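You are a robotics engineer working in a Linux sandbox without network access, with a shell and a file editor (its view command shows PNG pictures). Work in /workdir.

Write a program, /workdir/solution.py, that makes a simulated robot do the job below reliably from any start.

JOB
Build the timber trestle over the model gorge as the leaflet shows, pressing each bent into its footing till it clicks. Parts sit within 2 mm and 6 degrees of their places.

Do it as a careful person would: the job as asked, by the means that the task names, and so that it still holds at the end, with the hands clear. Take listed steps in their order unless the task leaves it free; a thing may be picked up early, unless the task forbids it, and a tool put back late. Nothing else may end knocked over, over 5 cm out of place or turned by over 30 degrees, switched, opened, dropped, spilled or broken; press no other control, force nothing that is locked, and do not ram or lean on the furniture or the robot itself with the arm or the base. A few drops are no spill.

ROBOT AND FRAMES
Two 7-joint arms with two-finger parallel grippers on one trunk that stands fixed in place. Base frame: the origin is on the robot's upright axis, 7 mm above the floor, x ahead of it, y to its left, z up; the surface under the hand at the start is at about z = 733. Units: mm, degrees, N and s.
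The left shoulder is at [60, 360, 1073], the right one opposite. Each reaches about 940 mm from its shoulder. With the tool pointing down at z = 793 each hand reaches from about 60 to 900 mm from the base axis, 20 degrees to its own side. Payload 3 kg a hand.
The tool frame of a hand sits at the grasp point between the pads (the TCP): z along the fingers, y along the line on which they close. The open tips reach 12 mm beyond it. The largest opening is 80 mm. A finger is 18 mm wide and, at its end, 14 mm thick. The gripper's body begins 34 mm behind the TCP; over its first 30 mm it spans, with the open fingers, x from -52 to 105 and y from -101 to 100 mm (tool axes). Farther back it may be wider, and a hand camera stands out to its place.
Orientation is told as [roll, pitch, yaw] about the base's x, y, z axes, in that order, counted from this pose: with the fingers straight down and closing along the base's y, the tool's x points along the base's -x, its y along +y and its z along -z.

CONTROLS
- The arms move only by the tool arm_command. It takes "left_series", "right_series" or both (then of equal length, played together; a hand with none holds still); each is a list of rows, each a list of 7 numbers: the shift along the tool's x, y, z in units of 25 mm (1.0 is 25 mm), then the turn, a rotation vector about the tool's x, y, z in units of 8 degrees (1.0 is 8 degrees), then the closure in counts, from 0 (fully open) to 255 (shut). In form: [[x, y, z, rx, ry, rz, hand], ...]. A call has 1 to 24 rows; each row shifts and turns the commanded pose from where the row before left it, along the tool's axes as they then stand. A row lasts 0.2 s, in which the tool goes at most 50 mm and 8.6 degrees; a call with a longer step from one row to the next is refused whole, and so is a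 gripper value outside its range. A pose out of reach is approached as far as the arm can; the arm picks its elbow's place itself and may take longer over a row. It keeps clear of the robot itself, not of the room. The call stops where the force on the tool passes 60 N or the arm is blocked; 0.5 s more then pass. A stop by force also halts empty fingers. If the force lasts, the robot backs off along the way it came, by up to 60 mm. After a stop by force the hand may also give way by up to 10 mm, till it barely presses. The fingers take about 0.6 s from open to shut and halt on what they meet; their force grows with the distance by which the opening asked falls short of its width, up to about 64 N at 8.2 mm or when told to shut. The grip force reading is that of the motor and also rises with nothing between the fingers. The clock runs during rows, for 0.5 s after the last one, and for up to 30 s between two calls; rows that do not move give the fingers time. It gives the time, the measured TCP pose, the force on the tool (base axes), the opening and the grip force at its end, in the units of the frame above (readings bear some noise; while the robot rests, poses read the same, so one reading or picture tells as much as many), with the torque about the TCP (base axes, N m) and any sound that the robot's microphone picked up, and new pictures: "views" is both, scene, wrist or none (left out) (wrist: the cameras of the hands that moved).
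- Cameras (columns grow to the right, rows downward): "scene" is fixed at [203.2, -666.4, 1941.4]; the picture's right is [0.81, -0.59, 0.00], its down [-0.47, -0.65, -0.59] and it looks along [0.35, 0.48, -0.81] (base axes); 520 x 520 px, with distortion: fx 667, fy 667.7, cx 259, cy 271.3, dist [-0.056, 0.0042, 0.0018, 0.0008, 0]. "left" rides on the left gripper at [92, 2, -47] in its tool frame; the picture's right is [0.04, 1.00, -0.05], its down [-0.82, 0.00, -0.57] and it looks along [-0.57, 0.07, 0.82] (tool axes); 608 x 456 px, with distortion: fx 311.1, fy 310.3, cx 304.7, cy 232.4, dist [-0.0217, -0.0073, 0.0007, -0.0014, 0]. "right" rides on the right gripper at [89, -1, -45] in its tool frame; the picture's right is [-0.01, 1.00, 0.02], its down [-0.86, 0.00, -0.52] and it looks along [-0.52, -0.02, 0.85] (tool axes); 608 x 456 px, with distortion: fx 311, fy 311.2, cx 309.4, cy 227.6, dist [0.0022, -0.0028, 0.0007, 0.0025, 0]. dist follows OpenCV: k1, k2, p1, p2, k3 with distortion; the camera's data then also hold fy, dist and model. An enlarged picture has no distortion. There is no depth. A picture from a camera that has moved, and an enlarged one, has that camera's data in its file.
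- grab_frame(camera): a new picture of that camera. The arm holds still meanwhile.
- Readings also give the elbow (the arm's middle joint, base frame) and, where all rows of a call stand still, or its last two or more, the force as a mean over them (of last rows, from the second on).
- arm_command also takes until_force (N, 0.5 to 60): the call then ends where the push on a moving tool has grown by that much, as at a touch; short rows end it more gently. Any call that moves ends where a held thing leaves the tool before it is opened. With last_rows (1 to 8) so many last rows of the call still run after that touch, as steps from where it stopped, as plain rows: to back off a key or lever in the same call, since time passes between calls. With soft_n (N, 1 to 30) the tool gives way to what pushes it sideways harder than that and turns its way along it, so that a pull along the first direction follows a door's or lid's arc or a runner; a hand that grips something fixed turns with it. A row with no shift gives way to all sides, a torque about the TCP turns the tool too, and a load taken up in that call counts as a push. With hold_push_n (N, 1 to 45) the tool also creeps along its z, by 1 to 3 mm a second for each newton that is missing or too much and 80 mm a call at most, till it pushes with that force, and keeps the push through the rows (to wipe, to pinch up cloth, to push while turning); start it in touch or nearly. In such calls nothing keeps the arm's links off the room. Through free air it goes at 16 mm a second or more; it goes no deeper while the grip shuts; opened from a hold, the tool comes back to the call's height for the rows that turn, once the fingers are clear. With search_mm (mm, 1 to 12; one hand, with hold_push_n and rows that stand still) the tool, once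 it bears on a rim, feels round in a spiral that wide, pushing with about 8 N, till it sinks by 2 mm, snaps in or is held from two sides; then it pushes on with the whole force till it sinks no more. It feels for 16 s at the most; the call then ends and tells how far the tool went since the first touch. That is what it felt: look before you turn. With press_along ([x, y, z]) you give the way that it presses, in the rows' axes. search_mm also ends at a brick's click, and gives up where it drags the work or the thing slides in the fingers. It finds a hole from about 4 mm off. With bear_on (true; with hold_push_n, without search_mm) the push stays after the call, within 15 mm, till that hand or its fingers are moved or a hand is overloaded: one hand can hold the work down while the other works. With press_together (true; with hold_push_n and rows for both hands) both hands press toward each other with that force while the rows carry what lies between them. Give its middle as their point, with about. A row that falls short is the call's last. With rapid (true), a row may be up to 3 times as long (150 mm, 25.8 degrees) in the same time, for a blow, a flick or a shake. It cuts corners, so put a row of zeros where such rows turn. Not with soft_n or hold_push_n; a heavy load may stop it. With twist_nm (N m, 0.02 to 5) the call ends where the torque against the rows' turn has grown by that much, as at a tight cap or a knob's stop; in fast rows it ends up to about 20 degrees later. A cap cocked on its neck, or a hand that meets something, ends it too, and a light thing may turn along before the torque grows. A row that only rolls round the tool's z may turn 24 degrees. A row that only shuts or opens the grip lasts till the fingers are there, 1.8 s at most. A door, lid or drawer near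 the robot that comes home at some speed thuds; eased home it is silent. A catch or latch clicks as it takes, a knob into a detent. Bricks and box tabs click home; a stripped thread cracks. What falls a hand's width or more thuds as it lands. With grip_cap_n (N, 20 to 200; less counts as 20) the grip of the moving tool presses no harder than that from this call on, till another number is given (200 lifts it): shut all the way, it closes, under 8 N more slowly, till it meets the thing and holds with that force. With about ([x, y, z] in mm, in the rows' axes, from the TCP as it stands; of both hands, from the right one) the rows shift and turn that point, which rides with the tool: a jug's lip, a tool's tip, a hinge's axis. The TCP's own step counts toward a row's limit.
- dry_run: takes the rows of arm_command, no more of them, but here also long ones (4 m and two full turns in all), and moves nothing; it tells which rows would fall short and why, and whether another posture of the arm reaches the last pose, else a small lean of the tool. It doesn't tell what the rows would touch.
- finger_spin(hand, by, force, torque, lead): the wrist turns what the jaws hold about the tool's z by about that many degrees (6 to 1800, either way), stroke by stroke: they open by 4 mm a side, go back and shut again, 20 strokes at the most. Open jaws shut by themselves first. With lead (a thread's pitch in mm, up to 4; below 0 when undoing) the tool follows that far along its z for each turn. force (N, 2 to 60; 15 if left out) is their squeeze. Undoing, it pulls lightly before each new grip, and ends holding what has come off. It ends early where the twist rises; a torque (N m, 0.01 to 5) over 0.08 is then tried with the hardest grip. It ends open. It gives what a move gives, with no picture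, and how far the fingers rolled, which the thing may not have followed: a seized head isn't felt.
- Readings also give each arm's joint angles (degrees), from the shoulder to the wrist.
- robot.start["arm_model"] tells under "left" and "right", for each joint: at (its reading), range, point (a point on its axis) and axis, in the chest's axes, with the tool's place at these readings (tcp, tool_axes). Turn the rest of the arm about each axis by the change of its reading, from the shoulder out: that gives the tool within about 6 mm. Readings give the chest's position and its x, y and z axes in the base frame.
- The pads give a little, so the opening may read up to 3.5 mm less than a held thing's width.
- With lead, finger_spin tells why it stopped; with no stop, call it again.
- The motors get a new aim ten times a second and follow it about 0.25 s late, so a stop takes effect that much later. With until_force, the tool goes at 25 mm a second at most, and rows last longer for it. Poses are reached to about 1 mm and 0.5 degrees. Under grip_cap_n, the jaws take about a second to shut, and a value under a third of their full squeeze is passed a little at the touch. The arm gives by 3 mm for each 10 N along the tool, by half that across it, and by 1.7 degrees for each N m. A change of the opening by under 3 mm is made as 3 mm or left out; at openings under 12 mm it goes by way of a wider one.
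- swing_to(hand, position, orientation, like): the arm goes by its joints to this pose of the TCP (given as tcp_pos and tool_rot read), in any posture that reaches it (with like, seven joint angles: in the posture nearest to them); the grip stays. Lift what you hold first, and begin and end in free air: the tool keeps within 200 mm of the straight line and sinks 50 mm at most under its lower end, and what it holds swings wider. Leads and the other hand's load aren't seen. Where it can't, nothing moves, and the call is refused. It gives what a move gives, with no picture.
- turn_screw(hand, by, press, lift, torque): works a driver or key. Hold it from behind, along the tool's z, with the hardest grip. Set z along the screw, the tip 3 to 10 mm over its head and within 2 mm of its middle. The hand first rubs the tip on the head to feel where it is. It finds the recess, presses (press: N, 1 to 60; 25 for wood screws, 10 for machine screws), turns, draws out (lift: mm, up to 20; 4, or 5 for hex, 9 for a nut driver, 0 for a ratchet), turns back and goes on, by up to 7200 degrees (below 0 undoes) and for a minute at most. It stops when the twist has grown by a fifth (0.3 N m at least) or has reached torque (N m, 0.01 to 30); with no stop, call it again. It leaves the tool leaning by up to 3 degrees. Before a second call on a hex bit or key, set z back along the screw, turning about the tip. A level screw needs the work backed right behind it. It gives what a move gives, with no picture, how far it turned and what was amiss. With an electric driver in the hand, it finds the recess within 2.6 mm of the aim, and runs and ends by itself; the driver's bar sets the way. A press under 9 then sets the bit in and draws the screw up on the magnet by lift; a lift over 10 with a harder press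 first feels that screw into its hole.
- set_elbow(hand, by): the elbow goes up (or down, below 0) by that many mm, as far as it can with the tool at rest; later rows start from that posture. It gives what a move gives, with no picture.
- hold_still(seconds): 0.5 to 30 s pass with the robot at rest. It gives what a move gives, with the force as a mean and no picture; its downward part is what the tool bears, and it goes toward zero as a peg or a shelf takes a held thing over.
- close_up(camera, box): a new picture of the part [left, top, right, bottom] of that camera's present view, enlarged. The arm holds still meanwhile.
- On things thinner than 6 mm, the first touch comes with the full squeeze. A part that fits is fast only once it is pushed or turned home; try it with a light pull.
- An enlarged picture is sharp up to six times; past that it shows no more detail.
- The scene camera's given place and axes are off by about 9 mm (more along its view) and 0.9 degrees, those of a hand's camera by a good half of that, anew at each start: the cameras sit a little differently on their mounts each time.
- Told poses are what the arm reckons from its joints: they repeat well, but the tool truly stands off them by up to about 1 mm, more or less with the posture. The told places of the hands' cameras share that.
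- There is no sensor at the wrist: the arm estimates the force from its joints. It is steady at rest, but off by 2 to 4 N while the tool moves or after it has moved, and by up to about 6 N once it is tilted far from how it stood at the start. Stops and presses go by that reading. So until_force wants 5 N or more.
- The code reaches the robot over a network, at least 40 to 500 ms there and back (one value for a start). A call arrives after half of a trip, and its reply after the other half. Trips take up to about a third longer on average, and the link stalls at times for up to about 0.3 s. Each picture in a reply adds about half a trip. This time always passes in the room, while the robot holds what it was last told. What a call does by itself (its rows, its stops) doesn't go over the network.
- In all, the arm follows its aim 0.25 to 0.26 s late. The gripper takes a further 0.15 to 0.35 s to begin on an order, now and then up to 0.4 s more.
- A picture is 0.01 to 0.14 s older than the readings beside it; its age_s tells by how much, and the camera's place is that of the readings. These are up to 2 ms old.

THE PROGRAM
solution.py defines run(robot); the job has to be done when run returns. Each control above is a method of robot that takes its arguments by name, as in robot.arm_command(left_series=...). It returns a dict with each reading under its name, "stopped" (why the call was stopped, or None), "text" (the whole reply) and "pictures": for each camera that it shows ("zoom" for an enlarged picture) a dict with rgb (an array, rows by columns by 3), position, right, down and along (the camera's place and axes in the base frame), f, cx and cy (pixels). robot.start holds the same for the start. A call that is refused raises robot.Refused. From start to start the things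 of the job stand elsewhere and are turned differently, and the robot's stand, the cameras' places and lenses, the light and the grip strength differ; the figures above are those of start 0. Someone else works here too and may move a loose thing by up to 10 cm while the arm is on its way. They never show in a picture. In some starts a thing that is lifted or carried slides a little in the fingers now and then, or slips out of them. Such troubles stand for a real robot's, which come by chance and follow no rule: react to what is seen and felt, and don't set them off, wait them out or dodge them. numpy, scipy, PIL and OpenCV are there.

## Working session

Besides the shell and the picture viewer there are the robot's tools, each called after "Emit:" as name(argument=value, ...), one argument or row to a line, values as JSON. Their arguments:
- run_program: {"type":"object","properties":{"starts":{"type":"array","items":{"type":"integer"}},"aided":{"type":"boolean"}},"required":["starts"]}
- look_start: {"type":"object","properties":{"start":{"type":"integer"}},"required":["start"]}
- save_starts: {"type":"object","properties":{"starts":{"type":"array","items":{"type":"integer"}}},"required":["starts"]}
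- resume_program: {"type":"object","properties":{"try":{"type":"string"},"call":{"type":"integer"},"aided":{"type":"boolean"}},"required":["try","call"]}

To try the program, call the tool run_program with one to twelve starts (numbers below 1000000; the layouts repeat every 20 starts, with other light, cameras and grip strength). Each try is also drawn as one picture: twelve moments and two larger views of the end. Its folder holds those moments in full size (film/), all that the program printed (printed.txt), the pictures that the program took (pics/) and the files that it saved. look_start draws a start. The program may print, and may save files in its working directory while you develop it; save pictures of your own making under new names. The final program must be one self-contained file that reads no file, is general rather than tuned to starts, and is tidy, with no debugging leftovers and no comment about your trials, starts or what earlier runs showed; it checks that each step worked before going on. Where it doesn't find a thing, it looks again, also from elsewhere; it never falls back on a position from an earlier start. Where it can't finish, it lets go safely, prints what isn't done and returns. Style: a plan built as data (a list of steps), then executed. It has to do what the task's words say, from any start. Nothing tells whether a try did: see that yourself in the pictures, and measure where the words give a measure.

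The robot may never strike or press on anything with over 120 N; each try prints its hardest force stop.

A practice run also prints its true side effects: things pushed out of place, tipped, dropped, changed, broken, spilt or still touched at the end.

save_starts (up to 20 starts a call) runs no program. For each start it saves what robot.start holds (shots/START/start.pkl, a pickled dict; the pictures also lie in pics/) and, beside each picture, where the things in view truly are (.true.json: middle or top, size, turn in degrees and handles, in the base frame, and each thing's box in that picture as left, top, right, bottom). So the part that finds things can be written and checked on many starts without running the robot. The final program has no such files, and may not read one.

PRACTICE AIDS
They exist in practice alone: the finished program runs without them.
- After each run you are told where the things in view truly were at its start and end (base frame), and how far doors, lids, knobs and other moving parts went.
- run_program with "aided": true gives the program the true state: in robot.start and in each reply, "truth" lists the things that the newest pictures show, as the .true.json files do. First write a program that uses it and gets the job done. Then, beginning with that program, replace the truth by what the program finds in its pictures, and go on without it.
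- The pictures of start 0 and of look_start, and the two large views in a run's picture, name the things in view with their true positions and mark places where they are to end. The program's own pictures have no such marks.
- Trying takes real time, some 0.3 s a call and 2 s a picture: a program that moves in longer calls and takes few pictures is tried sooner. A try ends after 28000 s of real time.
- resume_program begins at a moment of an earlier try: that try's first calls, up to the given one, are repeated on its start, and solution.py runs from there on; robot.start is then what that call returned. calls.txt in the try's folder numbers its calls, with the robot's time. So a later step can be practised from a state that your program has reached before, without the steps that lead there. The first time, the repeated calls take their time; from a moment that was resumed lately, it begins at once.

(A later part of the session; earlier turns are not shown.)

```bash
cd /workdir && cat src/10_geom.py src/20_kit.py src/40_arm.py
```

```text
import itertools
from contextlib import suppress
from dataclasses import dataclass, replace
from functools import lru_cache

import cv2
import numpy as np
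from scipy.optimize import least_squares
from scipy.spatial.transform import Rotation


# ---------------------------------------------------------------- poses (4 x 4, mm and degrees)

def pose(at=(0, 0, 0), turn=None):
    T = np.eye(4)
    T[:3, 3] = at
    if turn is not None:
        T[:3, :3] = turn
    return T


def spin(vector):
    return cv2.Rodrigues(np.radians(np.asarray(vector, float)))[0]


def spin_of(R):
    return Rotation.from_matrix(R[:3, :3]).as_rotvec(degrees=True)


def shift(x=0.0, y=0.0, z=0.0):
    return pose((x, y, z))


def turned(x=0.0, y=0.0, z=0.0):
    return pose(turn=spin((x, y, z)))


def inverse(T):
    return pose(-T[:3, :3].T @ T[:3, 3], T[:3, :3].T)


def apply(T, points):
    return np.asarray(points, float) @ T[:3, :3].T + T[:3, 3]


def nudged(T, by):
    """T shifted by by[:3] and turned about its own origin by by[3:6], both in the parent's axes."""
    return pose(T[:3, 3] + by[:3], spin(by[3:6]) @ T[:3, :3])


def gap(A, B):
    """Distance and angle between two poses."""
    return np.linalg.norm(A[:3, 3] - B[:3, 3]), np.linalg.norm(spin_of(A[:3, :3].T @ B[:3, :3]))


def between(A, B, share):
    return nudged(A, share * np.r_[B[:3, 3] - A[:3, 3], spin_of(B[:3, :3] @ A[:3, :3].T)])


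def unit(v):
    v = np.asarray(v, float)
    return v / np.maximum(np.linalg.norm(v, axis=-1, keepdims=True), 1e-9)


def heading(T):
    return np.degrees(np.arctan2(T[1, 0], T[0, 0]))


def lean(T):
    """Angle between a pose's z axis and the upright."""
    return np.degrees(np.arccos(np.clip(T[2, 2], -1, 1)))


# ---------------------------------------------------------------- solids

def ring(x, y, z, at=(0, 0)):
    return np.array([(at[0] + a * x / 2, at[1] + b * y / 2, z) for a, b in ((-1, -1), (1, -1), (1, 1), (-1, 1))])


def block(x, y, low, high, at=(0, 0), taper=0.0):
    """A solid is a lower and an upper ring of corners. This one is x by y at its foot."""
    return np.array([ring(x, y, low, at), ring(x - 2 * taper, y - 2 * taper, high, at)])


def drum(lower, upper, low, high, sides=16):
    a = np.arange(sides) * 2 * np.pi / sides
    return np.array([np.c_[r * np.cos(a), r * np.sin(a), np.full(sides, z)] for r, z in ((lower, low), (upper, high))])


def faces(solid):
    """Outward planes (normal, offset) of a solid: its sides, then its foot and its top."""
    low, high = solid
    normals = unit(np.r_[np.cross(np.roll(low, -1, 0) - low, high - low),
                         [np.cross(low[1] - low[0], low[2] - low[1]), np.cross(high[1] - high[0], high[2] - high[1])]])
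    points = np.r_[low, low[:1], high[:1]]
    normals *= np.sign(((points - solid.mean((0, 1))) * normals).sum(1))[:, None]
    return np.c_[normals, -(normals * points).sum(1)]


def skin(solids, pitch):
    """Points all over the surfaces of solids."""
    points = []
    for low, high in solids:
        n = len(low)
        quads = [(low[i], low[(i + 1) % n], high[i], high[(i + 1) % n]) for i in range(n)]
        for a, b, c, d in quads + [end[[0, n // 4, 3 * n // 4, n // 2]] for end in (low, high)]:
            across, up = (int(np.linalg.norm(p - a) / pitch) + 2 for p in (b, c))
            points.append(np.linspace(np.linspace(a, b, across), np.linspace(c, d, across), up).reshape(-1, 3))
    return np.unique(np.concatenate(points).round(2), axis=0)


class Shape:
    """A union of convex solids, with points along the edges of the first `drawn` of them."""

    def __init__(self, solids, drawn=None, step=1.0):
        self.solids = solids
        planes = [faces(s) for s in solids]
        self.planes = np.concatenate(planes)
        self.firsts = np.cumsum([0] + [len(p) for p in planes[:-1]])
        self.corners = np.concatenate([s.reshape(-1, 3) for s in solids])
        self.low, self.high = self.corners.min(0), self.corners.max(0)
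        self.middle = (self.low + self.high) / 2
        self.radius = np.linalg.norm(self.corners - self.middle, axis=1).max()
        self.radii = np.sqrt(np.square(self.corners - self.middle) @ (1 - np.eye(3))).max(0)
        if drawn != 0:
            self._sample_edges(planes[:drawn], step)

    def _sample_edges(self, planes, step):
        rows, first = [], 0
        for plane in planes:
            n = len(plane) - 2
            for i in range(n):
                j = (i + 1) % n
                for a, b, other, smooth in ((i, j, n, 0), (n + i, n + j, n + 1, 0), (j, n + j, j, n > 4)):
                    count = int(np.clip(np.linalg.norm(self.corners[first + a] - self.corners[first + b]) / step, 1, 90))
                    rows += [(first + a, first + b, (k + 1) / (count + 1), smooth, *plane[i, :3], *plane[other, :3])
                             for k in range(count)]
            first += 2 * n
        rows = np.array(rows)
        a, b = self.corners[rows[:, 0].astype(int)], self.corners[rows[:, 1].astype(int)]
        points, one, two = a + rows[:, 2:3] * (b - a), rows[:, 4:7], rows[:, 7:10]
        keep = np.all([self.distance(points + 0.04 * p - 0.02 * q) > 0.004 for p, q in ((one, two), (two, one))], 0)
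        self.samples = rows[keep, :3]
        self.lengths = np.linalg.norm(b - a, axis=1)[keep]
        self.points, self.along, self.smooth = points[keep], unit(b - a)[keep], rows[keep, 3] > 0
        self.sides = np.array([one[keep], two[keep]])

    def distance(self, points):
        """A lower bound of the distance to the shape; negative inside it."""
        return np.maximum.reduceat(points @ self.planes[:, :3].T + self.planes[:, 3], self.firsts, 1).min(1)

    def meets(self, eye, points, grow):
        """After what share of the way from the eye to each point the shape is met; 1 if it is not."""
        shares = np.ones(len(points))
        near = np.linalg.norm(np.cross(unit(points - eye), self.middle - eye), axis=1) < self.radius + 2
        if near.any():
            start = np.float32(self.planes[:, :3] @ eye + self.planes[:, 3] - grow)
            rate = np.float32(points[near] - eye) @ np.float32(self.planes[:, :3].T)
            cut = -start / np.where(np.abs(rate) < 1e-6, 1e-6, rate)
            enter = np.maximum.reduceat(np.where(rate < -1e-6, cut, 0), self.firsts, 1)
            leave = np.minimum.reduceat(np.where(rate < -1e-6, 1, np.minimum(cut, 1)), self.firsts, 1)
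            shares[near] = np.where(enter < leave, enter, 1).min(1)
        return shares

    def hides(self, eye, points, grow=-0.03):
        """Which of the points cannot be seen from the eye."""
        return self.meets(eye, points, grow) < 1

    def edges_seen(self, eye, among=slice(None)):
        """Indices of the edge points that show from the eye."""
        index = np.arange(len(self.points))[among]
        front = (self.sides[:, index] * unit(eye - self.points[index])).sum(2) > 0
        index = index[np.where(self.smooth[index], front[0] ^ front[1], front[0] | front[1])]
        return index[~self.hides(eye, self.points[index])]


# ---------------------------------------------------------------- the kit
# Sizes are those of the kit's drawing; one scale, measured on the gorge, applies to all of them.
# The gorge's frame lies under its middle on the board: x across it away from the robot, y along it.
# Every part's frame lies under its middle, and is parallel to the gorge's once the part is built in.

FOOTINGS = ((0, 56.5, 16.5), (50, 48.5, 30.5), (-50, 48.5, 30.5), (100, 40.5, 50.5), (-100, 40.5, 50.5))
TERRAIN = ((0, 8), (18, 8), (62, 22), (88, 36), (112, 42), (127, 65.9), (150, 65.9))
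HOLDERS = (((-83, 196), 56.5), ((-83, 241), 40.5), ((-83, 286), 40.5), ((30, 241), 48.5), ((30, 286), 48.5))
GRASS = np.array([(x, side * y, z) for x in (-32, 32) for side in (-1, 1)
                  for y, z in ((30, 12), (75, 29), (118, 50), (140, 66))])
RIMS = np.array([(x, y + side * 5.7, top) for y, _, top in FOOTINGS for side in (-1, 1) for x in (-15, 0, 15)])
TRACK_STAND = ((-84, -90), (-84, 90))
BOARD_THICKNESS = 14.0
USUAL_SCALE = 0.955


def walls(x, y, wall_x, wall_y, low, high, at=(0, 0)):
    """Four walls round an opening of x by y."""
    return [solid for side in (-1, 1) for solid in (
        block(x + 2 * wall_x, wall_y, low, high, (at[0], at[1] + side * (y + wall_y) / 2)),
        block(wall_x, y, low, high, (at[0] + side * (x + wall_x) / 2, at[1])))]


def peg(x, y, low, high, at=(0, 0)):
    return [block(x, y, low, high - 1.5, at), block(x, y, high - 1.5, high, at, taper=1)]


def slab(outline, near, far):
    """A solid from four (x, z) corners, drawn out along y."""
    return np.array([[(x, y, z) for x, z in outline] for y in (near, far)], float)


def terrain_solids():
    return [slab([(side * a, 0), (side * b, 0), (side * b, zb), (side * a, za)], -42, 42)[..., [1, 0, 2]]
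            for side in (-1, 1) for (a, za), (b, zb) in itertools.pairwise(TERRAIN)]


def footing_solids():
    return ([solid for y, length, top in FOOTINGS for solid in walls(length, 7.5, 3.85, 3.85, 1, top, (0, y))]
            + [solid for y in (-139, 139) for solid in peg(22, 8, 66.2, 70.5, (0, y))])


@lru_cache(None)
def gorge_shape(scale):
    """The gorge, with the edges of its footings and end pegs."""
    floors = [block(length, 7.5, 1, top - 4.5, (0, y)) for y, length, top in FOOTINGS]
    drawn = footing_solids()
    return Shape([scale * solid for solid in drawn + terrain_solids() + floors], len(drawn), 0.7)


def gorge_bulk(scale):
    """The gorge with its slots filled in."""
    filled = [block(length + 7.7, 15.2, 1, top, (0, y)) for y, length, top in FOOTINGS]
    return Shape([scale * solid for solid in terrain_solids() + filled], drawn=0)


def holder_solids():
    return [walls(length, 7.5, 3.85, 3.85, -2, 5.8, at) for at, length in HOLDERS]


def fixture_solids():
    """The board, the track's stand, the gorge's corner brackets and the bents' holders."""
    return [block(260, 640, -BOARD_THICKNESS, 0, (-22, 0)), *[block(24, 12, 0, 8, at) for at in TRACK_STAND],
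            *[block(29, 29, 0, 8, (x, y)) for x in (-35, 35) for y in (-144, 144)], *itertools.chain(*holder_solids())]


# The leaflet's frame lies at the middle of its lower edge. On the sheet, x runs up and y to the left.
SHEET = turned(y=-60)
PLAN_VIEW = SHEET @ shift(43.6, -95.6)
PLAN_SCALE = 175 / 300
SHEET_FOOT = 4.3


def leaflet_shape(scale):
    """The sheet and, on it, the drawing of the trestle from above."""
    return Shape([scale * apply(SHEET, block(286.4, 400, -0.3, 0, (143.2, 0))),
                  scale * apply(PLAN_VIEW, PLAN_SCALE * block(84, 300, 0, 0.2))], step=3)


def bent_solids(sill, height, cap):
    foot, under = sill / 2 - 3, height - 5
    solids = [block(sill, 7, 0, 6), block(cap, 8, under, height)]
    solids += [np.array([ring(3.8, 3.8, 6, (k * foot, 0)), ring(3.8, 3.8, under, (k * 12, 0))])
               for k in (-1, -1 / 3, 1 / 3, 1)]
    pegs = [(5.2, -29), (5.2, 29)] if cap > sill else [(18, 0)]
    solids += [solid for length, x in pegs for solid in peg(length, 5.2, height, height + 3.5, (x, 0))]
    storeys = np.linspace((foot, 7), (12, under - 1), 3 if height > 50 else 2)
    braces = [[(-a, za - 1.3), (b, zb - 1.3), (b, zb + 1.3), (-a, za + 1.3)]
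              for (a, za), (b, zb) in [*itertools.pairwise(storeys), *zip(storeys[1:-1], storeys[1:-1])]]
    return solids + [slab(brace, 1.9, 2.8) * (side, side, 1) for brace in braces for side in (-1, 1)]


@dataclass
class Grip:
    """Two opposite faces or corners of a part: the point between them, the axis across them and their distance."""
    point: np.ndarray
    axis: np.ndarray
    width: float
    cost: float
    corners: bool = False


class Kind:
    """One sort of part.

    rests: turns that lay it on its other faces; core: points that show its colour; raised: the height of the stand
    that it comes on; pitch: that of its ties, if it has any; socket: only that tells its underside from its top.
    """

    def __init__(self, name, count, scale, solids, hull, grips, rests, core, colour,
                 symmetry=2, raised=0.0, pitch=0.0, socket=False, sketch=None, drawn=None):
        self.name, self.count, self.colour = name, count, colour
        self.raised, self.pitch, self.socket = scale * raised, scale * pitch, socket
        self.shape = Shape([scale * s for s in solids], drawn, 0.7)
        self.sketch = Shape([scale * s for s in sketch or solids])
        self.hull = Shape([scale * s for s in hull], drawn=0)
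        self.skin = skin(self.hull.solids, 5)
        self.core = scale * np.array(core, float)
        self.grips = [Grip(scale * np.array(p, float), unit(a), scale * w, *more) for p, a, w, *more in grips]
        self.twins = [turned(z=360 * k / symmetry) for k in range(symmetry)]
        self.rolls = [turned(z=angle) for angle in ((0, -15, 15, -30, 30, 45) if symmetry == 4 else (0,))]
        self.rests = [self.grounded(turned(*turn)) for turn in [(0, 0, 0), *rests]]

    def grounded(self, turn):
        """The pose with that turn in which the part's middle is over the origin and its lowest point at z = 0."""
        x, y, _ = apply(turn, self.shape.middle)
        return shift(-x, -y, -apply(turn, self.shape.corners)[:, 2].min()) @ turn


def make_kinds(scale):
    X, Y, Z = np.eye(3)
    kinds = []
    for name, count, sill, height, cap in (
            ("tall bent", 1, 56, 72, 34), ("medium bent", 2, 48, 58, 76), ("short bent", 2, 40, 38, 34)):
        solids = bent_solids(sill, height, cap)
        kinds.append(Kind(
            name, count, scale, solids,
            hull=[np.array([ring(sill + 2, 7, 0), ring(29, 7, height)]), block(cap, 8, height - 5, height + 3.5)],
            grips=[*[((x, 0, height - 2.5), Y, 8, abs(x) / 2) for x in (0, -7, 7)],
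                   ((0, 0, height - 2.5), X, cap, 15), ((0, 0, 3), X, sill, 20)],
            rests=[(90, 0, 0)], sketch=solids[:6], drawn=6, colour="dark timber",
            core=[*[k * s[0].mean(0) + (1 - k) * s[1].mean(0) for s in solids[2:6] for k in (0.25, 0.75)],
                  *[(k * (length - 6), 0, z) for length, z in ((sill, 3), (cap, height - 2)) for k in (-0.5, -0.3, 0.3, 0.5)]]))
    kinds.append(Kind(
        "abutment", 2, scale, [*walls(22.6, 8.6, 9.95, 5.95, 0, 5), block(42.5, 20.5, 5, 17.9)],
        hull=[block(42.5, 20.5, 0, 18)],
        grips=[*[((x, 0, z), Y, 20, abs(x) / 3 + (z - 10) / 2) for x in (0, -14, 14) for z in (10, 15)],
               *[((0, 0, z), X, 42, z / 2 - 4) for z in (10, 15)], *[((x, 0, 9), Z, 18, 2 + abs(x) / 3) for x in (0, -14, 14)],
               *[((0, 0, 13), (42, k * y, 0), 47, 25, True) for k in (-1, 1) for y in (12, 20, 28)],
               *[((0, y, 9), (42, 0, k * z), 46, 25, True) for k in (-1, 1) for y in (-5, 5) for z in (11, 18, 26, 33)]],
        rests=[(90, 0, 0), (180, 0, 0), (0, 90, 0)], socket=True, sketch=[block(42.5, 20.5, 0, 18)], colour="stone",
        core=[(x, y, z) for x in (-16, 16) for y in (-5, 5) for z in (5, 13)]))
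    kinds.append(Kind(
        "stringer", 3, scale, [*walls(8.8, 88, 8.6, 5.4, 0, 9), block(8.8, 20, 0, 9), block(7, 7, 9, 11.9, taper=0.9)],
        hull=[block(26, 99, 0, 9), block(7, 7, 9, 12)],
        grips=[*[((0, y, 7), X, 26, abs(y) / 3) for y in (0, -25, 25)], ((0, 25, 4.5), Z, 9, 10)],
        rests=[(0, 90, 0), (90, 0, 0), (176.5, 0, 0)], colour="light timber",
        core=[(x, y, 6) for x in (-8.5, 8.5) for y in (-42, -21, 0, 21, 42)]))
    kinds.append(Kind(
        "track", 1, scale,
        [block(33, 299, 0, 4), *[block(1.1, 299, 6.2, 8.2, (x, 0)) for x in (-8.8, 8.8)],
         *[block(31, 3.6, 4, 6.2, (0, y)) for y in (-146.25, 146.25)], block(31, 283.1, 4, 6.2)],
        hull=[block(33, 299, 0, 8.3)],
        grips=[((0, y, 4), X, 33, abs(y) / 3) for y in (0, -22, 22, -70, 70, -115, 115, -140, 140)],
        rests=[(0, 180, 0)], raised=8, pitch=6.5, drawn=5, sketch=[block(32, 299, 0, 6)], colour="sleepers",
        core=[(x, side * y, 5) for side in (-1, 1) for x in (-4, 4) for y in (40, 110, 140, 146)]))
    kinds.append(Kind(
        "platform", 2, scale, [block(18, 18, 0, 5), drum(5.4, 6.3, 5, 8.3), drum(6.3, 6.3, 8.3, 15), drum(6.3, 5.5, 15, 19)],
        hull=[block(18, 18, 0, 5), drum(6.3, 6.3, 5, 19, 8)],
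        grips=[*[((0, 0, 13), axis, 12.4, cost) for axis, cost in ((X, 0), (Y, 0), (X + Y, 2), (X - Y, 2))],
               *[(k * other + 2.5 * Z, axis, 18, 8) for axis, other in ((X, Y), (Y, X)) for k in (-5, 0, 5)]],
        rests=[(104, 0, 0), (180, 0, 0)], colour="red", core=[(0, 0, 12), (0, 0, 15), (0, 0, 17)], symmetry=4))
    return {kind.name: kind for kind in kinds}


# ---------------------------------------------------------------- the arms

DOWN = pose(turn=np.diag([-1.0, 1.0, -1.0]))
PAD_MIDDLE = 3.0
WRIST_LENGTH, WRIST_OFFSET = 207.0, 88.0
FINGER_TIP = 11.8
FULL_OPENING = 80.0
HARDEST_PRESS = 50.0
PARK, PARK_POSTURE = (330, 500, 1070), [-27, -35, 0, 150, 0, 65, -27]


class Setback(Exception):
    """Something did not work; the step may be tried again."""


class Failure(Exception):
    """The job cannot be finished."""


def tool_pose(at, yaw=0.0, pitch=0.0, roll=0.0):
    return pose(at) @ turned(z=yaw) @ turned(y=pitch) @ turned(x=roll) @ DOWN


def tilt(tool):
    return lean(tool @ DOWN)


def finger_solids(opening):
    half = opening / 2
    finger = [block(18, 14.2, -5.5, FINGER_TIP, (0, half + 7.1)),
              np.array([ring(21, 9, -22, (0, half + 21)), ring(18, 7, -5.5, (0, half + 11))]),
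              block(21, 14.5, -34, -22, (0, half + 18.3))]
    return [solid * (1, side, 1) for solid in finger for side in (-1, 1)]


def body_solids(mount):
    """The gripper's body, the box on its back, the camera, and the wrist."""
    return [block(42, 204, -125, -34), block(62, 70, -110, -75), block(24, 40, -82, -43, (-41, 0)),
            apply(mount, block(30, 30, -35, 0)), drum(90, 90, -160, -110, 8), drum(60, 60, -290, -160, 8)]


class Arm:
    """One arm. at: its measured tool pose; aim: the commanded one; wound: how far its upper arm is twisted."""

    def __init__(self, robot, name, clicks):
        self.robot, self.name, self.clicks = robot, name, clicks
        self.side = 1 if name == "left" else -1
        start = robot.start
        self.shoulder = np.add(start["chest position"], start["arm_model"][name]["point"][0])
        self.park = tool_pose(np.multiply(PARK, (1, self.side, 1)))
        self.note(start)
        self.aim, self.closure = self.at, 0
        self.frame = View(start["pictures"][name])
        self.told_mount = inverse(self.at) @ self.frame.told
        self.correction, self.grey = np.eye(4), None

    @property
    def mount(self):
        return self.told_mount @ self.correction

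    @property
    def empty(self):
        """Whether the fingers, told to shut, have met."""
        return self.opening < 1.5

    def note(self, reply):
        roll, pitch, yaw = reply[f"{self.name}_tool_rot"]
        self.at = tool_pose(reply[f"{self.name}_tcp_pos"], yaw, pitch, roll)
        self.opening = reply[f"{self.name}_width"]
        self.force = np.array(reply[f"{self.name}_force"])
        self.wound = abs(reply[f"{self.name}_joint angles"][2])

    def call(self, control, **arguments):
        """Use one of the robot's controls, and listen for clicks."""
        try:
            reply = getattr(self.robot, control)(**arguments)
        except self.robot.Refused as refusal:
            raise Setback(refusal) from refusal
        self.clicks += [line for line in reply["text"].splitlines()
                        if line.startswith("heard") and ("snap" in line or "click" in line)]
        return reply

    # What it can reach

    def effort(self, tools, most=712):
        """The price of tool poses by the posture that they need; infinite out of reach."""
        x, y, z = np.moveaxis(np.einsum("...i,...ij->...j", self.shoulder - tools[..., :3, 3], tools[..., :3, :3]), -1, 0)
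        stretch = np.hypot(np.hypot(x, y) - WRIST_OFFSET, z + WRIST_LENGTH)
        last_joint = (self.side * np.degrees(np.arctan2(y, x)) + 225) % 360 - 225
        slant = np.degrees(np.arccos(np.clip(-tools[..., 2, 2], -1, 1)))
        price = (0.2 * slant + 0.3 * np.maximum(slant - 45, 0) + 0.025 * np.abs(last_joint)
                 + 0.15 * np.maximum(stretch - 670, 0) + np.maximum(stretch - 704, 0))
        return np.where((stretch > 260) & (stretch < most) & (np.abs(last_joint + 45) < 152) & (slant < 72), price, np.inf)

    def reaches(self, tool):
        return self.effort(tool, 697) < np.inf

    def retreats(self, point):
        """Ever longer shifts that bring the point towards the arm."""
        return np.outer(np.arange(0, 400, 25), unit((self.shoulder - point) * (1, 1, 0)) + (0, 0, 0.15))

    def attitude(self, T):
        """The tool's tilt vector and its yaw, the latter on the branch that the last joint can turn to."""
        axis = np.cross((0, 0, -1), T[:3, 2])
        tipped = unit(axis) * tilt(T)
        x, y, _ = T[:3, 3] - self.shoulder
        bearing = np.degrees(np.arctan2(y, x))
        yaw = heading(turned(*-tipped) @ T @ DOWN)
        return np.array([*tipped[:2], bearing + self.side * ((self.side * (yaw - bearing) + 225) % 360 - 225)])

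    def line(self, A, B, step=45.0):
        """Poses after A up to B, each a row's length from the one before."""
        a, b = (np.r_[T[:3, 3], self.attitude(T)] for T in (A, B))
        count = int(max(np.linalg.norm((b - a)[:3]) / step, (np.linalg.norm((b - a)[3:5]) + abs(b[5] - a[5])) / 8)) + 1
        return [pose(v[:3]) @ turned(*v[3:5]) @ turned(z=v[5]) @ DOWN for v in np.linspace(a, b, count + 1)[1:]]

    def path(self, *targets, step=45.0):
        return [T for A, B in itertools.pairwise([self.aim, *targets]) for T in self.line(A, B, step)]

    def series(self, poses):
        steps = [inverse(A) @ B for A, B in itertools.pairwise([self.aim, *poses])]
        return {f"{self.name}_series": [[*(T[:3, 3] / 25).tolist(), *(spin_of(T) / 8).tolist(), self.closure] for T in steps]}

    def can_follow(self, *targets):
        """Asks the robot whether the arm gets through these poses."""
        lines = [self.line(A, B) for A, B in itertools.pairwise([self.aim, *targets])]
        stride = sum(map(len, lines)) // (24 - len(lines)) + 1
        poses = [T for line in lines for T in line[::-stride][::-1]]
        with suppress(Setback):
            return "fall short" not in self.call("dry_run", **self.series(poses))["text"]
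        return False

    # Moving

    def follow(self, poses, **options):
        """Go through the poses, a row each. False if it was to go until a touch, and that ended it."""
        for first in range(0, len(poses), 24):
            some = poses[first:first + 24]
            reply = self.call("arm_command", **self.series(some), **options)
            self.note(reply)
            rested = len(some) > 3 and some[-4] is some[-1]
            behind = rested and np.any(np.greater(gap(self.at, some[-1]), (2.5, 1.2)))
            cut_short = reply["stopped"] or "out of reach" in reply["text"]
            self.aim = self.at if cut_short or behind else some[-1]
            if reply["stopped"] and "until_force" in options:
                return False
            if cut_short:
                raise Setback(reply["stopped"] or f"the {self.name} arm fell short")
        return True

    def go(self, *targets, step=45.0, rest=0, **options):
        """Go through the targets; with rows of rest, ease into the last one."""
        poses = [self.aim, *self.path(*targets, step=step)]
        if rest:
            poses[-1:] = [*(between(*poses[-2:], share) for share in (0.55, 0.85)), *poses[-1:] * (rest + 1)]
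        return self.follow(poses[1:], **options)

    def unwind(self):
        """Go to the parking place by the joints, into the posture with the elbow on top."""
        place = self.park[:3, 3].tolist()
        self.note(self.call("swing_to", hand=self.name, position=place, orientation=[0, 0, 0], like=PARK_POSTURE))
        self.aim = self.at

    def settle(self, target):
        """Come down to the target, and allow for the lag that the joints' friction leaves."""
        above = shift(z=4) @ target
        for _ in range(3):
            self.follow([*self.line(self.aim, above, 8), above, *self.line(above, target, 1.1), target])
            distance, angle = gap(self.at, target)
            say('     settle', self.at[:3, 3] - target[:3, 3], round(angle, 2))
            self.aim = between(target, self.at, 1.0 if distance > 1 else 0.5)
            if distance < 0.8 and angle < 0.6:
                return

    def lower(self, target, force, beyond=12.0):
        """Go straight down through the target until the force has grown by that much. True if it did."""
        height = self.aim[2, 3] - target[2, 3]
        heights = np.linspace(height, -beyond, int(np.clip(height + beyond, 2, 24)))
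        if self.follow([shift(z=z) @ target for z in heights], until_force=force):
            return False
        self.aim = shift(z=self.at[2, 3] - target[2, 3]) @ target
        return True

    def press(self, target):
        """Touch the target and press ever harder until something clicks. The arm's sideways give is steered out."""
        free = self.force
        if not self.lower(target, 6, 16):
            return
        touch = self.aim
        way = 0.32 * unit((self.shoulder - target[:3, 3]) * (1, 1, 0)) - (0, 0, 1)
        for _ in range(14):
            force = self.force - free
            say('     press', self.at[:3, 3] - target[:3, 3], force)
            if self.clicks or force[2] > HARDEST_PRESS:
                break
            deeper = pose(3.5 * way + force * (0.25, 0.25, 0)) @ self.aim
            self.follow([between(self.aim, deeper, 0.5), deeper])
        self.go(touch, step=6)

    def move_fingers(self, opening):
        self.set_opening(opening)
        self.follow([self.aim] * 3)

    def set_opening(self, opening):
        """Takes effect with the next move."""
        self.closure = round(255 * (1 - min(opening, FULL_OPENING) / FULL_OPENING))

    # Looking

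    def facing(self, target, distance, yaw, pitch, roll):
        """The tool pose of that attitude in which the camera faces the target from that distance."""
        turn = tool_pose((0, 0, 0), yaw, pitch, roll)
        return pose(target - apply(turn @ self.mount @ turned(x=6), (0, 0, distance))) @ turn

    def view_poses(self, eye, target):
        """The tool poses in reach that put the camera at the eye, facing the target; the handiest first."""
        along = unit(target - eye)
        right = unit(np.cross((1, 0, 0), along))
        facing = pose(eye, np.c_[right, np.cross(along, right), along])
        poses = [facing @ turned(z=roll) @ turned(x=-6) @ inverse(self.mount) for roll in range(0, 360, 10)]
        yaw = self.attitude(self.aim)[2]
        return sorted((T for T in poses if self.reaches(T) and tilt(T) < 45),
                      key=lambda T: tilt(T) + 0.2 * abs(self.attitude(T)[2] - yaw))

    def shoot(self, points=None, margin=8.0):
        """A picture, enlarged as far as the points with a margin in mm still fit in."""
        size = self.frame.size.astype(float)
        middle, extent = size / 2, size
        if points is not None:
            local = apply(inverse(self.at @ self.mount), points)
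            pixels = np.clip(self.frame.flat(local), 0, size)
            needed = np.ptp(pixels, axis=0) + 2 * margin * self.frame.f / max(local[:, 2].mean(), 50)
            extent = size * np.clip((needed / size).max(), 1 / 6, 1)
            middle = np.clip((pixels.min(0) + pixels.max(0)) / 2, extent / 2, size - extent / 2)
        box = np.r_[middle - extent / 2, middle + extent / 2].round().astype(int).tolist()
        view = View(self.call("close_up", camera=self.name, box=box)["pictures"]["zoom"], self.correction, self.grey)
        self.at = view.told @ inverse(self.told_mount)
        view.covers.append((Shape(finger_solids(self.opening), drawn=0), self.at, 1.0))
        return view
```

```bash
cd /workdir && cat src/70_survey.py src/60_grasp.py
```

```text
# ---------------------------------------------------------------- the plan

@dataclass
class Step:
    """An action on a part whose place is given in the gorge's frame. There it sinks `depth` into a slot or over a peg."""
    action: str
    part: str
    place: tuple
    depth: float

    def __str__(self):
        y = self.place[1]
        return f"{self.action} the {self.part} {'on the left' if y > 0 else 'on the right' if y < 0 else 'in the middle'}"


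def make_plan(barrels):
    """The leaflet's steps; barrels are the (x, y) at which its view from above shows them.

    Before them, loose parts that the growing trestle would shut in are moved clear. Each bent is pressed home and
    each other part is checked, as are in the end those that the last one was fitted beside.
    """
    fits = [
        Step("fit", "tall bent", (0, 0, 12), 4.5),
        *[Step("fit", "medium bent", (0, y, 26), 4.5) for y in (-50, 50)],
        *[Step("fit", "short bent", (0, y, 46), 4.5) for y in (-100, 100)],
        *[Step("fit", "abutment", (0, y, 66), 4.5) for y in (139, -139)],
        *[Step("fit", "stringer", (0, y, 84), 3.5) for y in (100, 0, -100)],
        Step("fit", "track", (0, 0, 93), 3.0),
        *[Step("fit", "platform", (x, y, 84), 3.5) for x, y in barrels],
    ]
    last = {step.part: step for step in fits}
    return [*[replace(last[part], action="clear") for part in ("track", "abutment", "stringer", "platform")],
            *[step for fit in fits for step in (fit, replace(fit, action="press" if "bent" in fit.part else "check"))],
            *[replace(fit, action="check") for fit in fits[-3:-1]]]


# ---------------------------------------------------------------- measuring the gorge and the cameras

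@dataclass
class Sighting:
    """The pose of a gorge of the usual scale in a camera, and the pose of that camera as it was told."""
    arm: Arm
    told: np.ndarray
    seen_as: np.ndarray
    weight: float


def reconcile(sightings, arms):
    """The gorge's pose and scale that agree best with the sightings. Corrects the cameras' mounts to match."""
    first = sightings[0].told @ sightings[0].seen_as
    pivot = np.array([0, 0, 35])

    def unpack(values):
        return (pose(first[:3, 3] + values[:3]) @ turned(z=heading(first) + values[3]), USUAL_SCALE + values[4] / 100,
                {arm: nudged(np.eye(4), six) for arm, six in zip(arms, values[5:].reshape(2, 6))})

    def misfits(values):
        at, scale, corrections = unpack(values)
        rows = [values[4:] / np.r_[3, [3, 3, 8, 0.5, 0.5, 0.5] * 2]]
        for one in sightings:
            expected = inverse(one.told @ corrections[one.arm]) @ at
            offset = apply(one.seen_as, pivot * USUAL_SCALE) * scale / USUAL_SCALE - apply(expected, pivot * scale)
            turn = spin_of(one.seen_as[:3, :3] @ expected[:3, :3].T)
            rows.append(one.weight * np.r_[offset, turn] / (0.35, 0.35, 0.7, 0.25, 0.25, 0.08))
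        return np.concatenate(rows)

    at, scale, corrections = unpack(least_squares(misfits, np.zeros(17), loss="soft_l1", f_scale=1.5).x)
    for arm in arms:
        arm.correction = corrections[arm]
    return at, scale


def spot_gorge(view, middle, half, yaws, slack):
    """The pose in which a gorge of the usual scale fits the picture best, and its score."""
    shape = gorge_shape(USUAL_SCALE)
    ray = unit(middle - view.at[:3, 3])
    places = np.concatenate([grid(middle + depth * ray, (*half[:2], 0), 1.5 * slack)
                             for depth in np.arange(-half[2], half[2] + 1, 5 * slack)])
    grass = view.likeness(*COLOURS["grass"])
    green = cv2.blur(grass, (round(view.f / 6),) * 2)
    guesses = Search(shape, USUAL_SCALE * GRASS, [view], [grass]).find(
        [turned(z=yaw) for yaw in yaws], places[view.read(green, places) > 0.2], slack, (1.5, 1.5, 3, 0.2, 0.2, 0.6))
    fits = [fit_pose(shape, [view], guess, (2.5, 2.5, 5, 0.7, 0.7, 1), (2.5, 2, 1.5, 1, 0.7, 0.5), tries=6)
            for guess in guesses]
    return max(((at, fit.score) for at, fit in fits), key=lambda found: found[1], default=(None, 0))


def spot_barrels(view, leaflet):
    """The end (x, y) of each medium bent that is red in the leaflet's view from above; None if that is unclear."""
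    ends = [[(x, y) for x in (-29, 29)] for y in (50, -50)]
    red = np.array([[view.read(view.tones(2.0)[..., 1], apply(leaflet @ PLAN_VIEW, PLAN_SCALE * grid((x, y, 0), (6, 6, 0), 1))).max()
                     for x, y in pair] for pair in ends])
    return [pair[k] for pair, k in zip(ends, red.argmax(1))] if np.ptp(red, axis=1).min() > 0.15 else None


# ---------------------------------------------------------------- looking round

# The left hand's views, which the right one mirrors. For calibrating: the y on the gorge that the camera faces,
# and the tool's yaw, pitch and roll. For surveying: where the camera stands and what it faces, in the gorge's frame.
CALIBRATION_VIEWS = ((30, -45, 14, 0), (-100, 0, 0, 0), (30, 0, -10, -22), (30, 40, -15, 0), (180, 0, 0, 0),
                     (30, 0, 0, 0), (30, -20, 10, 15))
SURVEY_VIEWS = (((-190, 90, 370), (-30, 170, 0)), ((-170, 340, 370), (-30, 250, 0)), ((60, 260, 370), (0, 150, 0)))


class Surveyor:
    """Moves the hands through free air and finds out where things are."""

    def __init__(self, robot):
        self.clicks = []
        self.left, self.right = self.arms = [Arm(robot, name, self.clicks) for name in ("left", "right")]
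        self.busy = set(self.arms)
        self.site = None
        self.sightings = []

    def route(self, arm, target, load=None, but=None):
        """The corners of a way up, across and down that clears everything, also with a load (points, tool axes).

        It goes across as high as its higher end if the arm can do that. None if the arm has no way.
        """
        needed = min(arm.aim[2, 3], target[2, 3])
        if self.site:
            points = np.r_[finger_points(round(arm.opening)), body_points(arm), np.zeros((1, 3)) if load is None else load]
            relief = self.site.relief(but)
            np.maximum(np.maximum(relief.heights, self.site.clutter.heights), self.site.point(0, 0, 76)[2], relief.heights)
            needed = max(needed, *(T[2, 3] + 12 - relief.clearance(apply(T, points), 7) for T in arm.line(arm.aim, target, 10)))
        for height in (max(needed, arm.aim[2, 3], target[2, 3]), needed + 40, needed):
            corners = [*(shift(z=height - T[2, 3]) @ T for T in (arm.aim, target) if height - T[2, 3] > 1), target]
            if arm.can_follow(*corners):
                return corners
            say('     no route', arm.name, round(height), target[:3, 3].round(), round(arm.wound))
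        return None

    def travel(self, arm, target, load=None, but=None):
        self.make_room(arm, empty=load is None)
        if not (corners := self.route(arm, target, load, but)):
            raise Setback(f"the {arm.name} arm has no way there")
        self.busy.add(arm)
        arm.go(*corners, step=45 if load is None else 25, rest=3)

    def park(self, arm):
        """Take an arm off to its own side, and undo the twist that it gathers as it works."""
        if corners := self.route(arm, arm.park):
            arm.go(*corners)
        else:
            with suppress(Setback):
                arm.go(shift(z=max(PARK[2] - arm.aim[2, 3], 0)) @ arm.aim)
        if not corners or arm.wound > 15:
            arm.unwind()
        self.busy.discard(arm)

    def make_room(self, arm, empty=True):
        """Park the other arm; and this one for a moment, if it is empty and much twisted."""
        for other in self.busy - {arm}:
            self.park(other)
        if empty and arm.wound > 45:
            self.park(arm)

    def free_air(self, arm, tool):
        hand = apply(tool, np.r_[body_points(arm), finger_points(FULL_OPENING)])
        return not self.site or (self.site.ground.clearance(hand, 14) > 35 and self.site.clutter.clearance(hand, 14) > 0)

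    def look(self, arm, tools, points=None):
        """A picture of the points from the first of the tool poses that the arm gets to."""
        self.make_room(arm)
        arm.set_opening(FULL_OPENING)
        for tool in tools:
            if self.free_air(arm, tool) and arm.reaches(tool):
                with suppress(Setback):
                    self.travel(arm, tool)
                    break
        return arm.shoot(points)

    def look_from(self, arm, eye, target, points=None):
        tools = (tool for retreat in arm.retreats(eye) for tool in arm.view_poses(eye + retreat, target)[:8:4])
        return self.look(arm, tools, points)

    def find_gorge(self):
        for x, y in ((700, 0), (700, 250), (700, -250), (520, 0)):
            arm, middle = self.left if y >= 0 else self.right, np.array([x, y, 750])
            view = self.look_from(arm, middle + (-200, 0, 365), middle + (40, 0, 0))
            at, score = spot_gorge(view, middle, (170, 280, 40), np.arange(-20, 21, 2), 2)
            if score > 0.4:
                self.site, self.sightings = Site(pose(at[:3, 3]) @ turned(z=heading(at)), USUAL_SCALE), []
                if self.calibrate(self.left) and self.calibrate(self.right):
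                    return
        raise Failure("the gorge was not found")

    def calibrate(self, arm):
        """Look at the gorge from several sides, to learn where it is and how the camera sits on this hand."""
        greys = []
        for y, yaw, pitch, roll in CALIBRATION_VIEWS:
            site = self.site
            tool = arm.facing(site.point(0, arm.side * y, 30), 250, arm.side * yaw, pitch, arm.side * roll)
            view = self.look(arm, (pose(retreat) @ tool for retreat in arm.retreats(tool[:3, 3])),
                             apply(site.at, site.scale * RIMS * (2.2, 1.1, 1)))
            view.grey = view.tone(apply(site.at, site.scale * GRASS * (0.6, 1, 1))) - COLOURS["grass"][0]
            middle = view.at[:3, 3] + (site.at[:3, 3] - view.at[:3, 3]) * USUAL_SCALE / site.scale
            at, score = spot_gorge(view, middle, (15, 15, 18), heading(site.at) + np.arange(-3, 4), 1.2)
            if score > 0.6:
                self.sightings.append(Sighting(arm, view.told, inverse(view.at) @ at, score ** 2))
                self.site = Site(*reconcile(self.sightings, self.arms))
                greys.append(view.tone(apply(at, USUAL_SCALE * RIMS)))
                arm.grey = np.median(greys, 0)
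            if len(greys) == 5:
                break
        return len(greys) >= 4

    def read_leaflet(self):
        """Notes where the leaflet stands, and returns the places of the barrels in its view from above."""
        site, shape = self.site, leaflet_shape(1.0)
        for arm, eye in ((self.right, (-80, -60, 340)), (self.left, (-60, 20, 320)), (self.right, (-150, -150, 400))):
            view = self.look_from(arm, site.point(*eye), site.point(170, -40, 40))
            places = np.concatenate([grid(site.point(170, 0, z), (130, 200, 0), 6) for z in range(-26, 7, 8)])
            search = Search(shape, apply(PLAN_VIEW, PLAN_SCALE * GRASS * (1, 1, 0)), [view], [view.likeness(*COLOURS["grass"])])
            for guess in search.find([turned(z=yaw) for yaw in range(-20, 21, 2)], places, 4, (3, 3, 4, 0, 0, 1), 2):
                at, fit = fit_pose(shape, [view], guess, (4, 4, 6, 0.1, 0.3, 1), (6, 4, 3, 2), tries=6)
                if fit.score > 0.68 and (barrels := spot_barrels(arm.shoot(apply(at, shape.solids[1][0])), at)):
                    eye = view.at[:3, 3]
                    scale = (site.table + SHEET_FOOT - eye[2]) / (at[2, 3] - eye[2])
                    site.add_leaflet(pose(eye + scale * (at[:3, 3] - eye), at[:3, :3]), scale)
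                    return barrels
        raise Failure("the leaflet could not be read")

    def survey(self, wanted=None, turn=0):
        """Look over the whole table. Each turn looks from other places."""
        site, views = self.site, []
        for arm in sorted(self.arms, key=lambda arm: arm not in self.busy):
            for eye, target in SURVEY_VIEWS:
                eye, target = (site.point(x, arm.side * y, z) for x, y, z in (eye, target))
                views.append(self.look_from(arm, eye + apply(turned(z=130 * turn), (50 * (turn > 0), 0, 0)), target))
        site.find_parts(views, site.point(-20, 0), (380, 580), wanted)
        return views

    def views_round(self, points, count, turn=0):
        """Enlarged pictures of the points from up to three sides."""
        middle = (points.min(0) + points.max(0)) / 2
        arm = max(self.arms, key=lambda arm: arm.side * middle[1] + 300 * (arm in self.busy))
        height = max(self.site.table + 290, middle[2] + 200) - middle[2]
        return [self.look_from(arm, middle + apply(turned(z=35 * turn), (x, arm.side * y, height)), middle, points)
                for x, y in ((-110, -70), (-50, 140), (70, 30))[:count]]

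    def inspect(self, part, turn):
        """Look closely at where a part is believed to be, and find the loose parts there anew."""
        site, middle, half = self.site, part.middle, part.kind.shape.radius + part.doubt
        points = block(2 * half, 2 * half, site.table, max(site.table + 40, middle[2]), middle).reshape(-1, 3)
        found = site.find_parts(self.views_round(points, 3, turn), middle, (half, half), part.kind)
        for other in found:
            other.sure = (other.kind.colour == part.kind.colour and part.doubt == NEAR and other.fit.score > 0.55 - 0.02 * turn
                          and np.abs(other.middle - middle)[:2].max() < half - 5)
        if not any(other.kind is part.kind and (other.sure or part.doubt == FAR) for other in found):
            site.mistaken.append(part)

    def locate(self, kind, count=1):
        """The loose parts of a kind whose poses are known from close by; at least that many."""
        site = self.site
        for turn in range(10 + count):
            if len(sure := [part for part in site.loose(kind) if part.sure]) >= count:
                return sure
            part = max((part for part in site.loose(kind) if not part.sure), key=site.belief, default=None)
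            if part and turn - count not in (2, 6):
                self.inspect(part, turn)
            else:
                self.survey(kind, turn + 1)
        raise Failure(f"a loose {kind.name} was not found")

    def follow_board(self):
        """Look whether the board has slid."""
        site = self.site
        views = self.views_round(apply(site.at, site.gorge.corners), 2)
        at, fit = fit_pose(site.gorge, views, site.at, (3, 3, 0, 0, 0, 0.8), (4, 2.5, 1.5, 1), site.covers()[1:], tries=25)
        say('   board', fit.values[:6], round(fit.score, 2))
        if fit.score > 0.5 and np.any(np.greater(gap(at, site.at), (1.5, 0.4))):
            site.move(at)

    def align(self, view, but):
        """Correct a picture's pose by the gorge and what is built on it."""
        site = self.site
        pivot, covers = site.at @ shift(z=60), [*site.covers(but)[1:], (but.kind.hull, but.at, 1.5)]
        things = [(site.gorge, site.at), *[(part.kind.shape, part.at) for part in site.parts if part.built and part is not but]]
        sights = [(view, shape, [cover for cover in [(site.gorge, site.at, -0.4), *covers] if cover[1] is not at])
                  for shape, at in things]

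        def camera(values):
            return pivot @ inverse(nudged(pivot, values)) @ view.at

        fit = fit_edges(sights, lambda values: [inverse(camera(values)) @ at for _, at in things],
                        (0.8, 0.8, 0.6, 0.12, 0.12, 0.2), (2.2, 1.5, 1, 0.7, 0.5), np.zeros(6), 200)
        say('     align', fit.values, round(fit.score, 2), sum(fit.counts))
        if fit.score > 0.4:
            view.at, view.wobble = camera(fit.values), 0.05

    def watch(self, arm, part):
        """The other arm, brought to where its camera sees the part under this hand from a second side."""
        other, middle = self.left if arm is self.right else self.right, part.middle
        if other in self.busy:
            return other
        shape, covers = part.kind.shape, [*self.site.covers(part), (hand_shape(arm, round(arm.opening)), arm.at, 2.0)]
        telling = np.flatnonzero(shape.lengths < 120)[::3]
        own = unit((arm.at @ arm.mount)[:3, 3] - middle)
        forearm = np.linspace(apply(arm.at, (0, 0, -WRIST_LENGTH)), arm.shoulder, 12)

        def outlook(eye):
            points = apply(part.at, shape.points[shape.edges_seen(apply(inverse(part.at), eye), telling)])
            hidden = np.any([cover.hides(apply(inverse(at), eye), apply(inverse(at), points), grow) for cover, at, grow in covers], 0)
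            return np.sum(~hidden) * (min(np.linalg.norm(np.cross(unit(eye - middle), own)), 0.7) - (eye - middle)[0] / 2000)

        def clear(tool):
            hand = hand_shape(other, FULL_OPENING)
            return (hand.distance(apply(inverse(tool) @ arm.at, body_points(arm))).min() > 50
                    and hand.distance(apply(inverse(tool), forearm)).min() > 140)

        ways = [apply(turned(z=-other.side * azimuth) @ turned(y=rise), (-1, 0, 0))
                for azimuth in range(10, 101, 15) for rise in (30, 42)]
        ways.sort(key=lambda way: -outlook(middle + 400 * way))
        tools = (tool for way in ways for distance in (370, 420, 480) for tool in other.view_poses(middle + distance * way, middle)[:2])
        for tool in tools:
            corners = self.free_air(other, tool) and clear(tool) and self.route(other, tool)
            if corners and all(map(clear, other.path(*corners))):
                self.busy.add(other)
                other.set_opening(FULL_OPENING)
                say('   watcher', apply(inverse(self.site.at), (tool @ other.mount)[:3, 3]), other.attitude(tool))
                other.go(*corners, rest=4)
                return other
        raise Setback("the other hand cannot get a view of it")

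    def views_under(self, arm, part):
        """Aligned pictures of a part in or under a hand: by that hand and, end by end, by the other."""
        other = self.watch(arm, part)
        skin = part.kind.skin[np.argsort(part.kind.skin[:, 1])]
        views = [other.shoot(apply(part.at, piece), 16) for piece in np.array_split(skin, int(np.ptp(skin[:, 1]) / 110) + 1)[::2]]
        for view in views:
            view.covers.append((hand_shape(arm, round(arm.opening)), arm.at, 1.5))
        views.append(arm.shoot(apply(part.at, skin.clip(-80, 80)), 25))
        for view in views:
            self.align(view, part)
        return views


# ---------------------------------------------------------------- choosing grasps

# Where on the pads (tool x, z) a grip's point may lie, and the price of that.
PAD_SPOTS = (((0, 3), 0), ((0, 6), 1), ((0, 8.5), 3), ((-3.5, 6.5), 2.5), ((3.5, 6.5), 2.5),
             ((-5.5, 8.5), 6), ((5.5, 8.5), 6), ((-7, 10), 10), ((7, 10), 10))
# Angles by which the closing fingers may turn a part that cannot be taken squarely.
TWISTS = (-45, -30, -15, 15, 30, 45)
# Room between each open finger and the part, and its price.
GAPS = ((6.0, 0), (4.0, 1.5), (2.5, 5), (1.6, 14))
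RELEASE_GAP = 2.5
# The price of coming within (sideways, vertical) mm of something.
FINGER_ROOM = (((0, 0.6), np.inf), ((1, 0.6), 25), ((2, 0.6), 6), ((4, 0.6), 2), ((0, 2), 2.5))
BODY_ROOM = (((3, 2), np.inf), ((7, 5), 15), ((14, 12), 5))
CLUTTER_ROOM = (((0, -40), 60), ((4, 0), 30), ((14, 10), 12))
DETOUR_PRICE, DEAREST = 30, 250


@lru_cache(None)
def finger_points(opening):
    return skin(finger_solids(opening), 3)


@lru_cache(None)
def body_points(arm):
    return skin(body_solids(arm.mount), 9)


@lru_cache(None)
def hand_shape(arm, opening):
    return Shape(finger_solids(opening) + body_solids(arm.mount), drawn=0)


@dataclass
class Grasp:
    """hold: the tool's pose in the part's frame; twist: how the part turns as it is gripped; goal: where it goes."""
    price: float
    arm: Arm
    part: Part
    hold: np.ndarray
    twist: np.ndarray
    width: float
    opening: float
    rough: bool
    goal: np.ndarray = None
    usual_hold: np.ndarray = None

    @property
    def take(self):
        return self.part.at @ self.twist @ self.hold

    @property
    def put(self):
        return self.goal @ self.hold

    def holds(self):
        return self.arm.opening > 3 if self.rough else -3.6 < self.arm.opening - self.width < 2


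def ways_to_hold(part, arms, relief, rough):
    """Grasps on a part as it lies, priced by its grips alone. Rough ones twist it or take it by its corners."""
    up = part.at[2, :3]
    pads = [(price, turned(y=angle) @ shift(-x, 0, -depth))
            for angle in range(-70, 71, 5) for (x, depth), price in PAD_SPOTS]
    for grip, angle in itertools.product(part.kind.grips, (0, *TWISTS)):
        if rough != (grip.corners or angle != 0) or abs(angle) * grip.width > (0 if grip.corners else 950):
            continue
        twist = pose(grip.point) @ turned(*angle * up) @ pose(-grip.point)
        room = [relief.clearance(apply(part.at @ T, part.kind.skin), 0) for T in (twist, np.eye(4))]
        if abs(grip.axis @ up) > 0.8 or room[0] < min(room[1], 0) - 1:
            continue
        span = (grip.width + 18 * np.sin(np.radians(abs(angle)))) / np.cos(np.radians(angle))
        for y in (grip.axis, -grip.axis):
            z = unit((up @ y) * y - up)
            frame = pose(grip.point, np.c_[np.cross(y, z), y, z])
            for (price, pad), arm in itertools.product(pads, arms):
                yield Grasp(grip.cost + price + 0.5 * abs(angle), arm, part, frame @ pad, twist, grip.width, span, rough)


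def nearness(relief, points, room):
    total = 0
    for (margin, lift), price in room:
        if total < np.inf and relief.clearance(points, margin) < lift:
            total += price
    return total


def crowding(site, relief, arm, tool, openings):
    """The price of a tool pose by what the hand comes near to, and the best of the openings (price, mm) there."""
    body = apply(tool, body_points(arm))
    price, best = nearness(relief, body, BODY_ROOM), (np.inf, FULL_OPENING)
    for extra, opening in openings:
        if price + extra < best[0]:
            best = min(best, (price + extra + nearness(relief, apply(tool, finger_points(opening)), FINGER_ROOM), opening))
    return best[0] + (best[0] < np.inf and nearness(site.clutter, body, CLUTTER_ROOM)), best[1]


def plan_grasps(site, relief, arms, part, goals, rough=False, limit=DEAREST):
    """The cheapest grasps that take a part from where it lies to one of the goals (price, pose)."""
    options, grasps = list(ways_to_hold(part, arms, relief, rough)), []
    extras, places = (np.array(column) for column in zip(*goals))
    totals = np.zeros((len(options), len(goals)))
    for arm in arms:
        some = [k for k, grasp in enumerate(options) if grasp.arm is arm]
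        takes, holds = (np.reshape([getattr(options[k], name) for k in some], (-1, 1, 4, 4)) for name in ("take", "hold"))
        totals[some] = np.c_[[options[k].price for k in some]] + arm.effort(takes) + extras + arm.effort(places @ holds)
    for k in np.argsort(totals.min(1)):
        grasp, arm = options[k], options[k].arm
        if totals[k].min() >= limit:
            break
        start, grasp.opening = crowding(site, relief, arm, grasp.take, [
            (extra, grasp.opening + 2 * room) for room, extra in GAPS if grasp.opening + 2 * room < FULL_OPENING])
        if (start + totals[k].min() >= limit
                or hand_shape(arm, grasp.width).distance(apply(inverse(grasp.hold), part.kind.skin)).min() < -0.8):
            continue
        grasp.price, release = limit, [(0, min(grasp.width + 2 * RELEASE_GAP, FULL_OPENING))]
        for n in np.argsort(totals[k]):
            if start + totals[k, n] < grasp.price:
                price = start + totals[k, n] + crowding(site, relief, arm, places[n] @ grasp.hold, release)[0]
                if price < grasp.price:
                    grasp.price, grasp.goal = price, places[n]
        if grasp.price < limit:
            grasps = sorted([*grasps, grasp], key=lambda one: one.price)[:40]
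            limit = grasps[-1].price if len(grasps) == 40 else limit
    return grasps


def free_spot(site, relief, arms, kind):
    """A spot in front of the board with room for a part and the fingers; in reach of both arms, or else the first."""
    radius = kind.shape.radius
    patch = apply(pose(turn=site.at[:3, :3]), grid((0, 0, 0), (25 + (radius if radius < 100 else 25), 25 + radius, 0), 5))
    spots = grid((site.point(-255, 0)[0], 0, site.table), (70, 300, 0), 10)
    tools = np.array([pose(spot) @ DOWN for spot in spots])
    for spot in spots[np.lexsort([0.4 * np.abs(spots[:, 1]) - spots[:, 0], *[~arm.reaches(tools) for arm in arms[::-1]]])]:
        if relief.clearance(spot + patch, 4) > -1 and site.clutter.clearance(grid(spot, (130, 130, 0), 10), 4) > -40:
            return spot
    raise Failure("there is no room to set a part down")


def resting_goals(site, spot, part):
    """Poses (price, pose) on a spot, from which the part falls upright, or else onto a side."""
    kind, up = part.kind, part.at[2, :3]
    spot = pose(spot, site.at[:3, :3])
    goals = []
    for rest in kind.rests:
        upright = rest is kind.rests[0]
        x, y, z = np.ptp(apply(rest, kind.hull.corners), axis=0)
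        for face in [rest] if upright else [rest @ twin for twin in kind.twins]:
            angle = np.degrees(np.arccos(np.clip(face[2, :3] @ up, -1, 1)))
            if angle > 110 or lean(rest) > min(110, lean(part.at) + 45):
                continue
            for fall in np.arange(0, min(angle + 1, 0.9 * np.degrees(np.arctan2(min(x, y), z))), 7.5):
                tipped = kind.grounded(face @ turned(*fall * unit(np.cross(up, face[2, :3]))))
                goals += [(DETOUR_PRICE * (1 if upright else 3.5) + 0.4 * fall + 2 * abs(np.sin(np.radians(yaw))),
                           spot @ turned(z=yaw) @ tipped) for yaw in range(0, 360, 180 if kind.shape.radius > 100 else 45)]
    return goals


def plan_detours(site, relief, arms, part, limit):
    """The cheapest grasps that take a part to a free spot."""
    if limit <= DETOUR_PRICE:
        return []
    nearest = sorted(arms, key=lambda arm: np.linalg.norm(arm.shoulder - part.middle))
    goals = resting_goals(site, free_spot(site, relief, nearest, part.kind), part)
    grasps = plan_grasps(site, relief, arms, part, goals, False, limit)
    if (limit := grasps[0].price + 5 if grasps else limit) > DETOUR_PRICE + 20:
        grasps += plan_grasps(site, relief, arms, part, goals, True, limit)
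    return sorted(grasps, key=lambda grasp: grasp.price)


def plan_moves(site, arms, part, goal, standing=()):
    """Grasps for a part: straight to its goal, or to a free spot where that is easier. Other parts may be standing."""
    relief = site.relief(part, standing)
    grasps = plan_grasps(site, relief, arms, part, [(0, goal @ twin) for twin in part.kind.twins])
    grasps += plan_detours(site, relief, arms, part, grasps[0].price + 5 if grasps else DEAREST)
    return sorted(grasps, key=lambda grasp: grasp.price)
```

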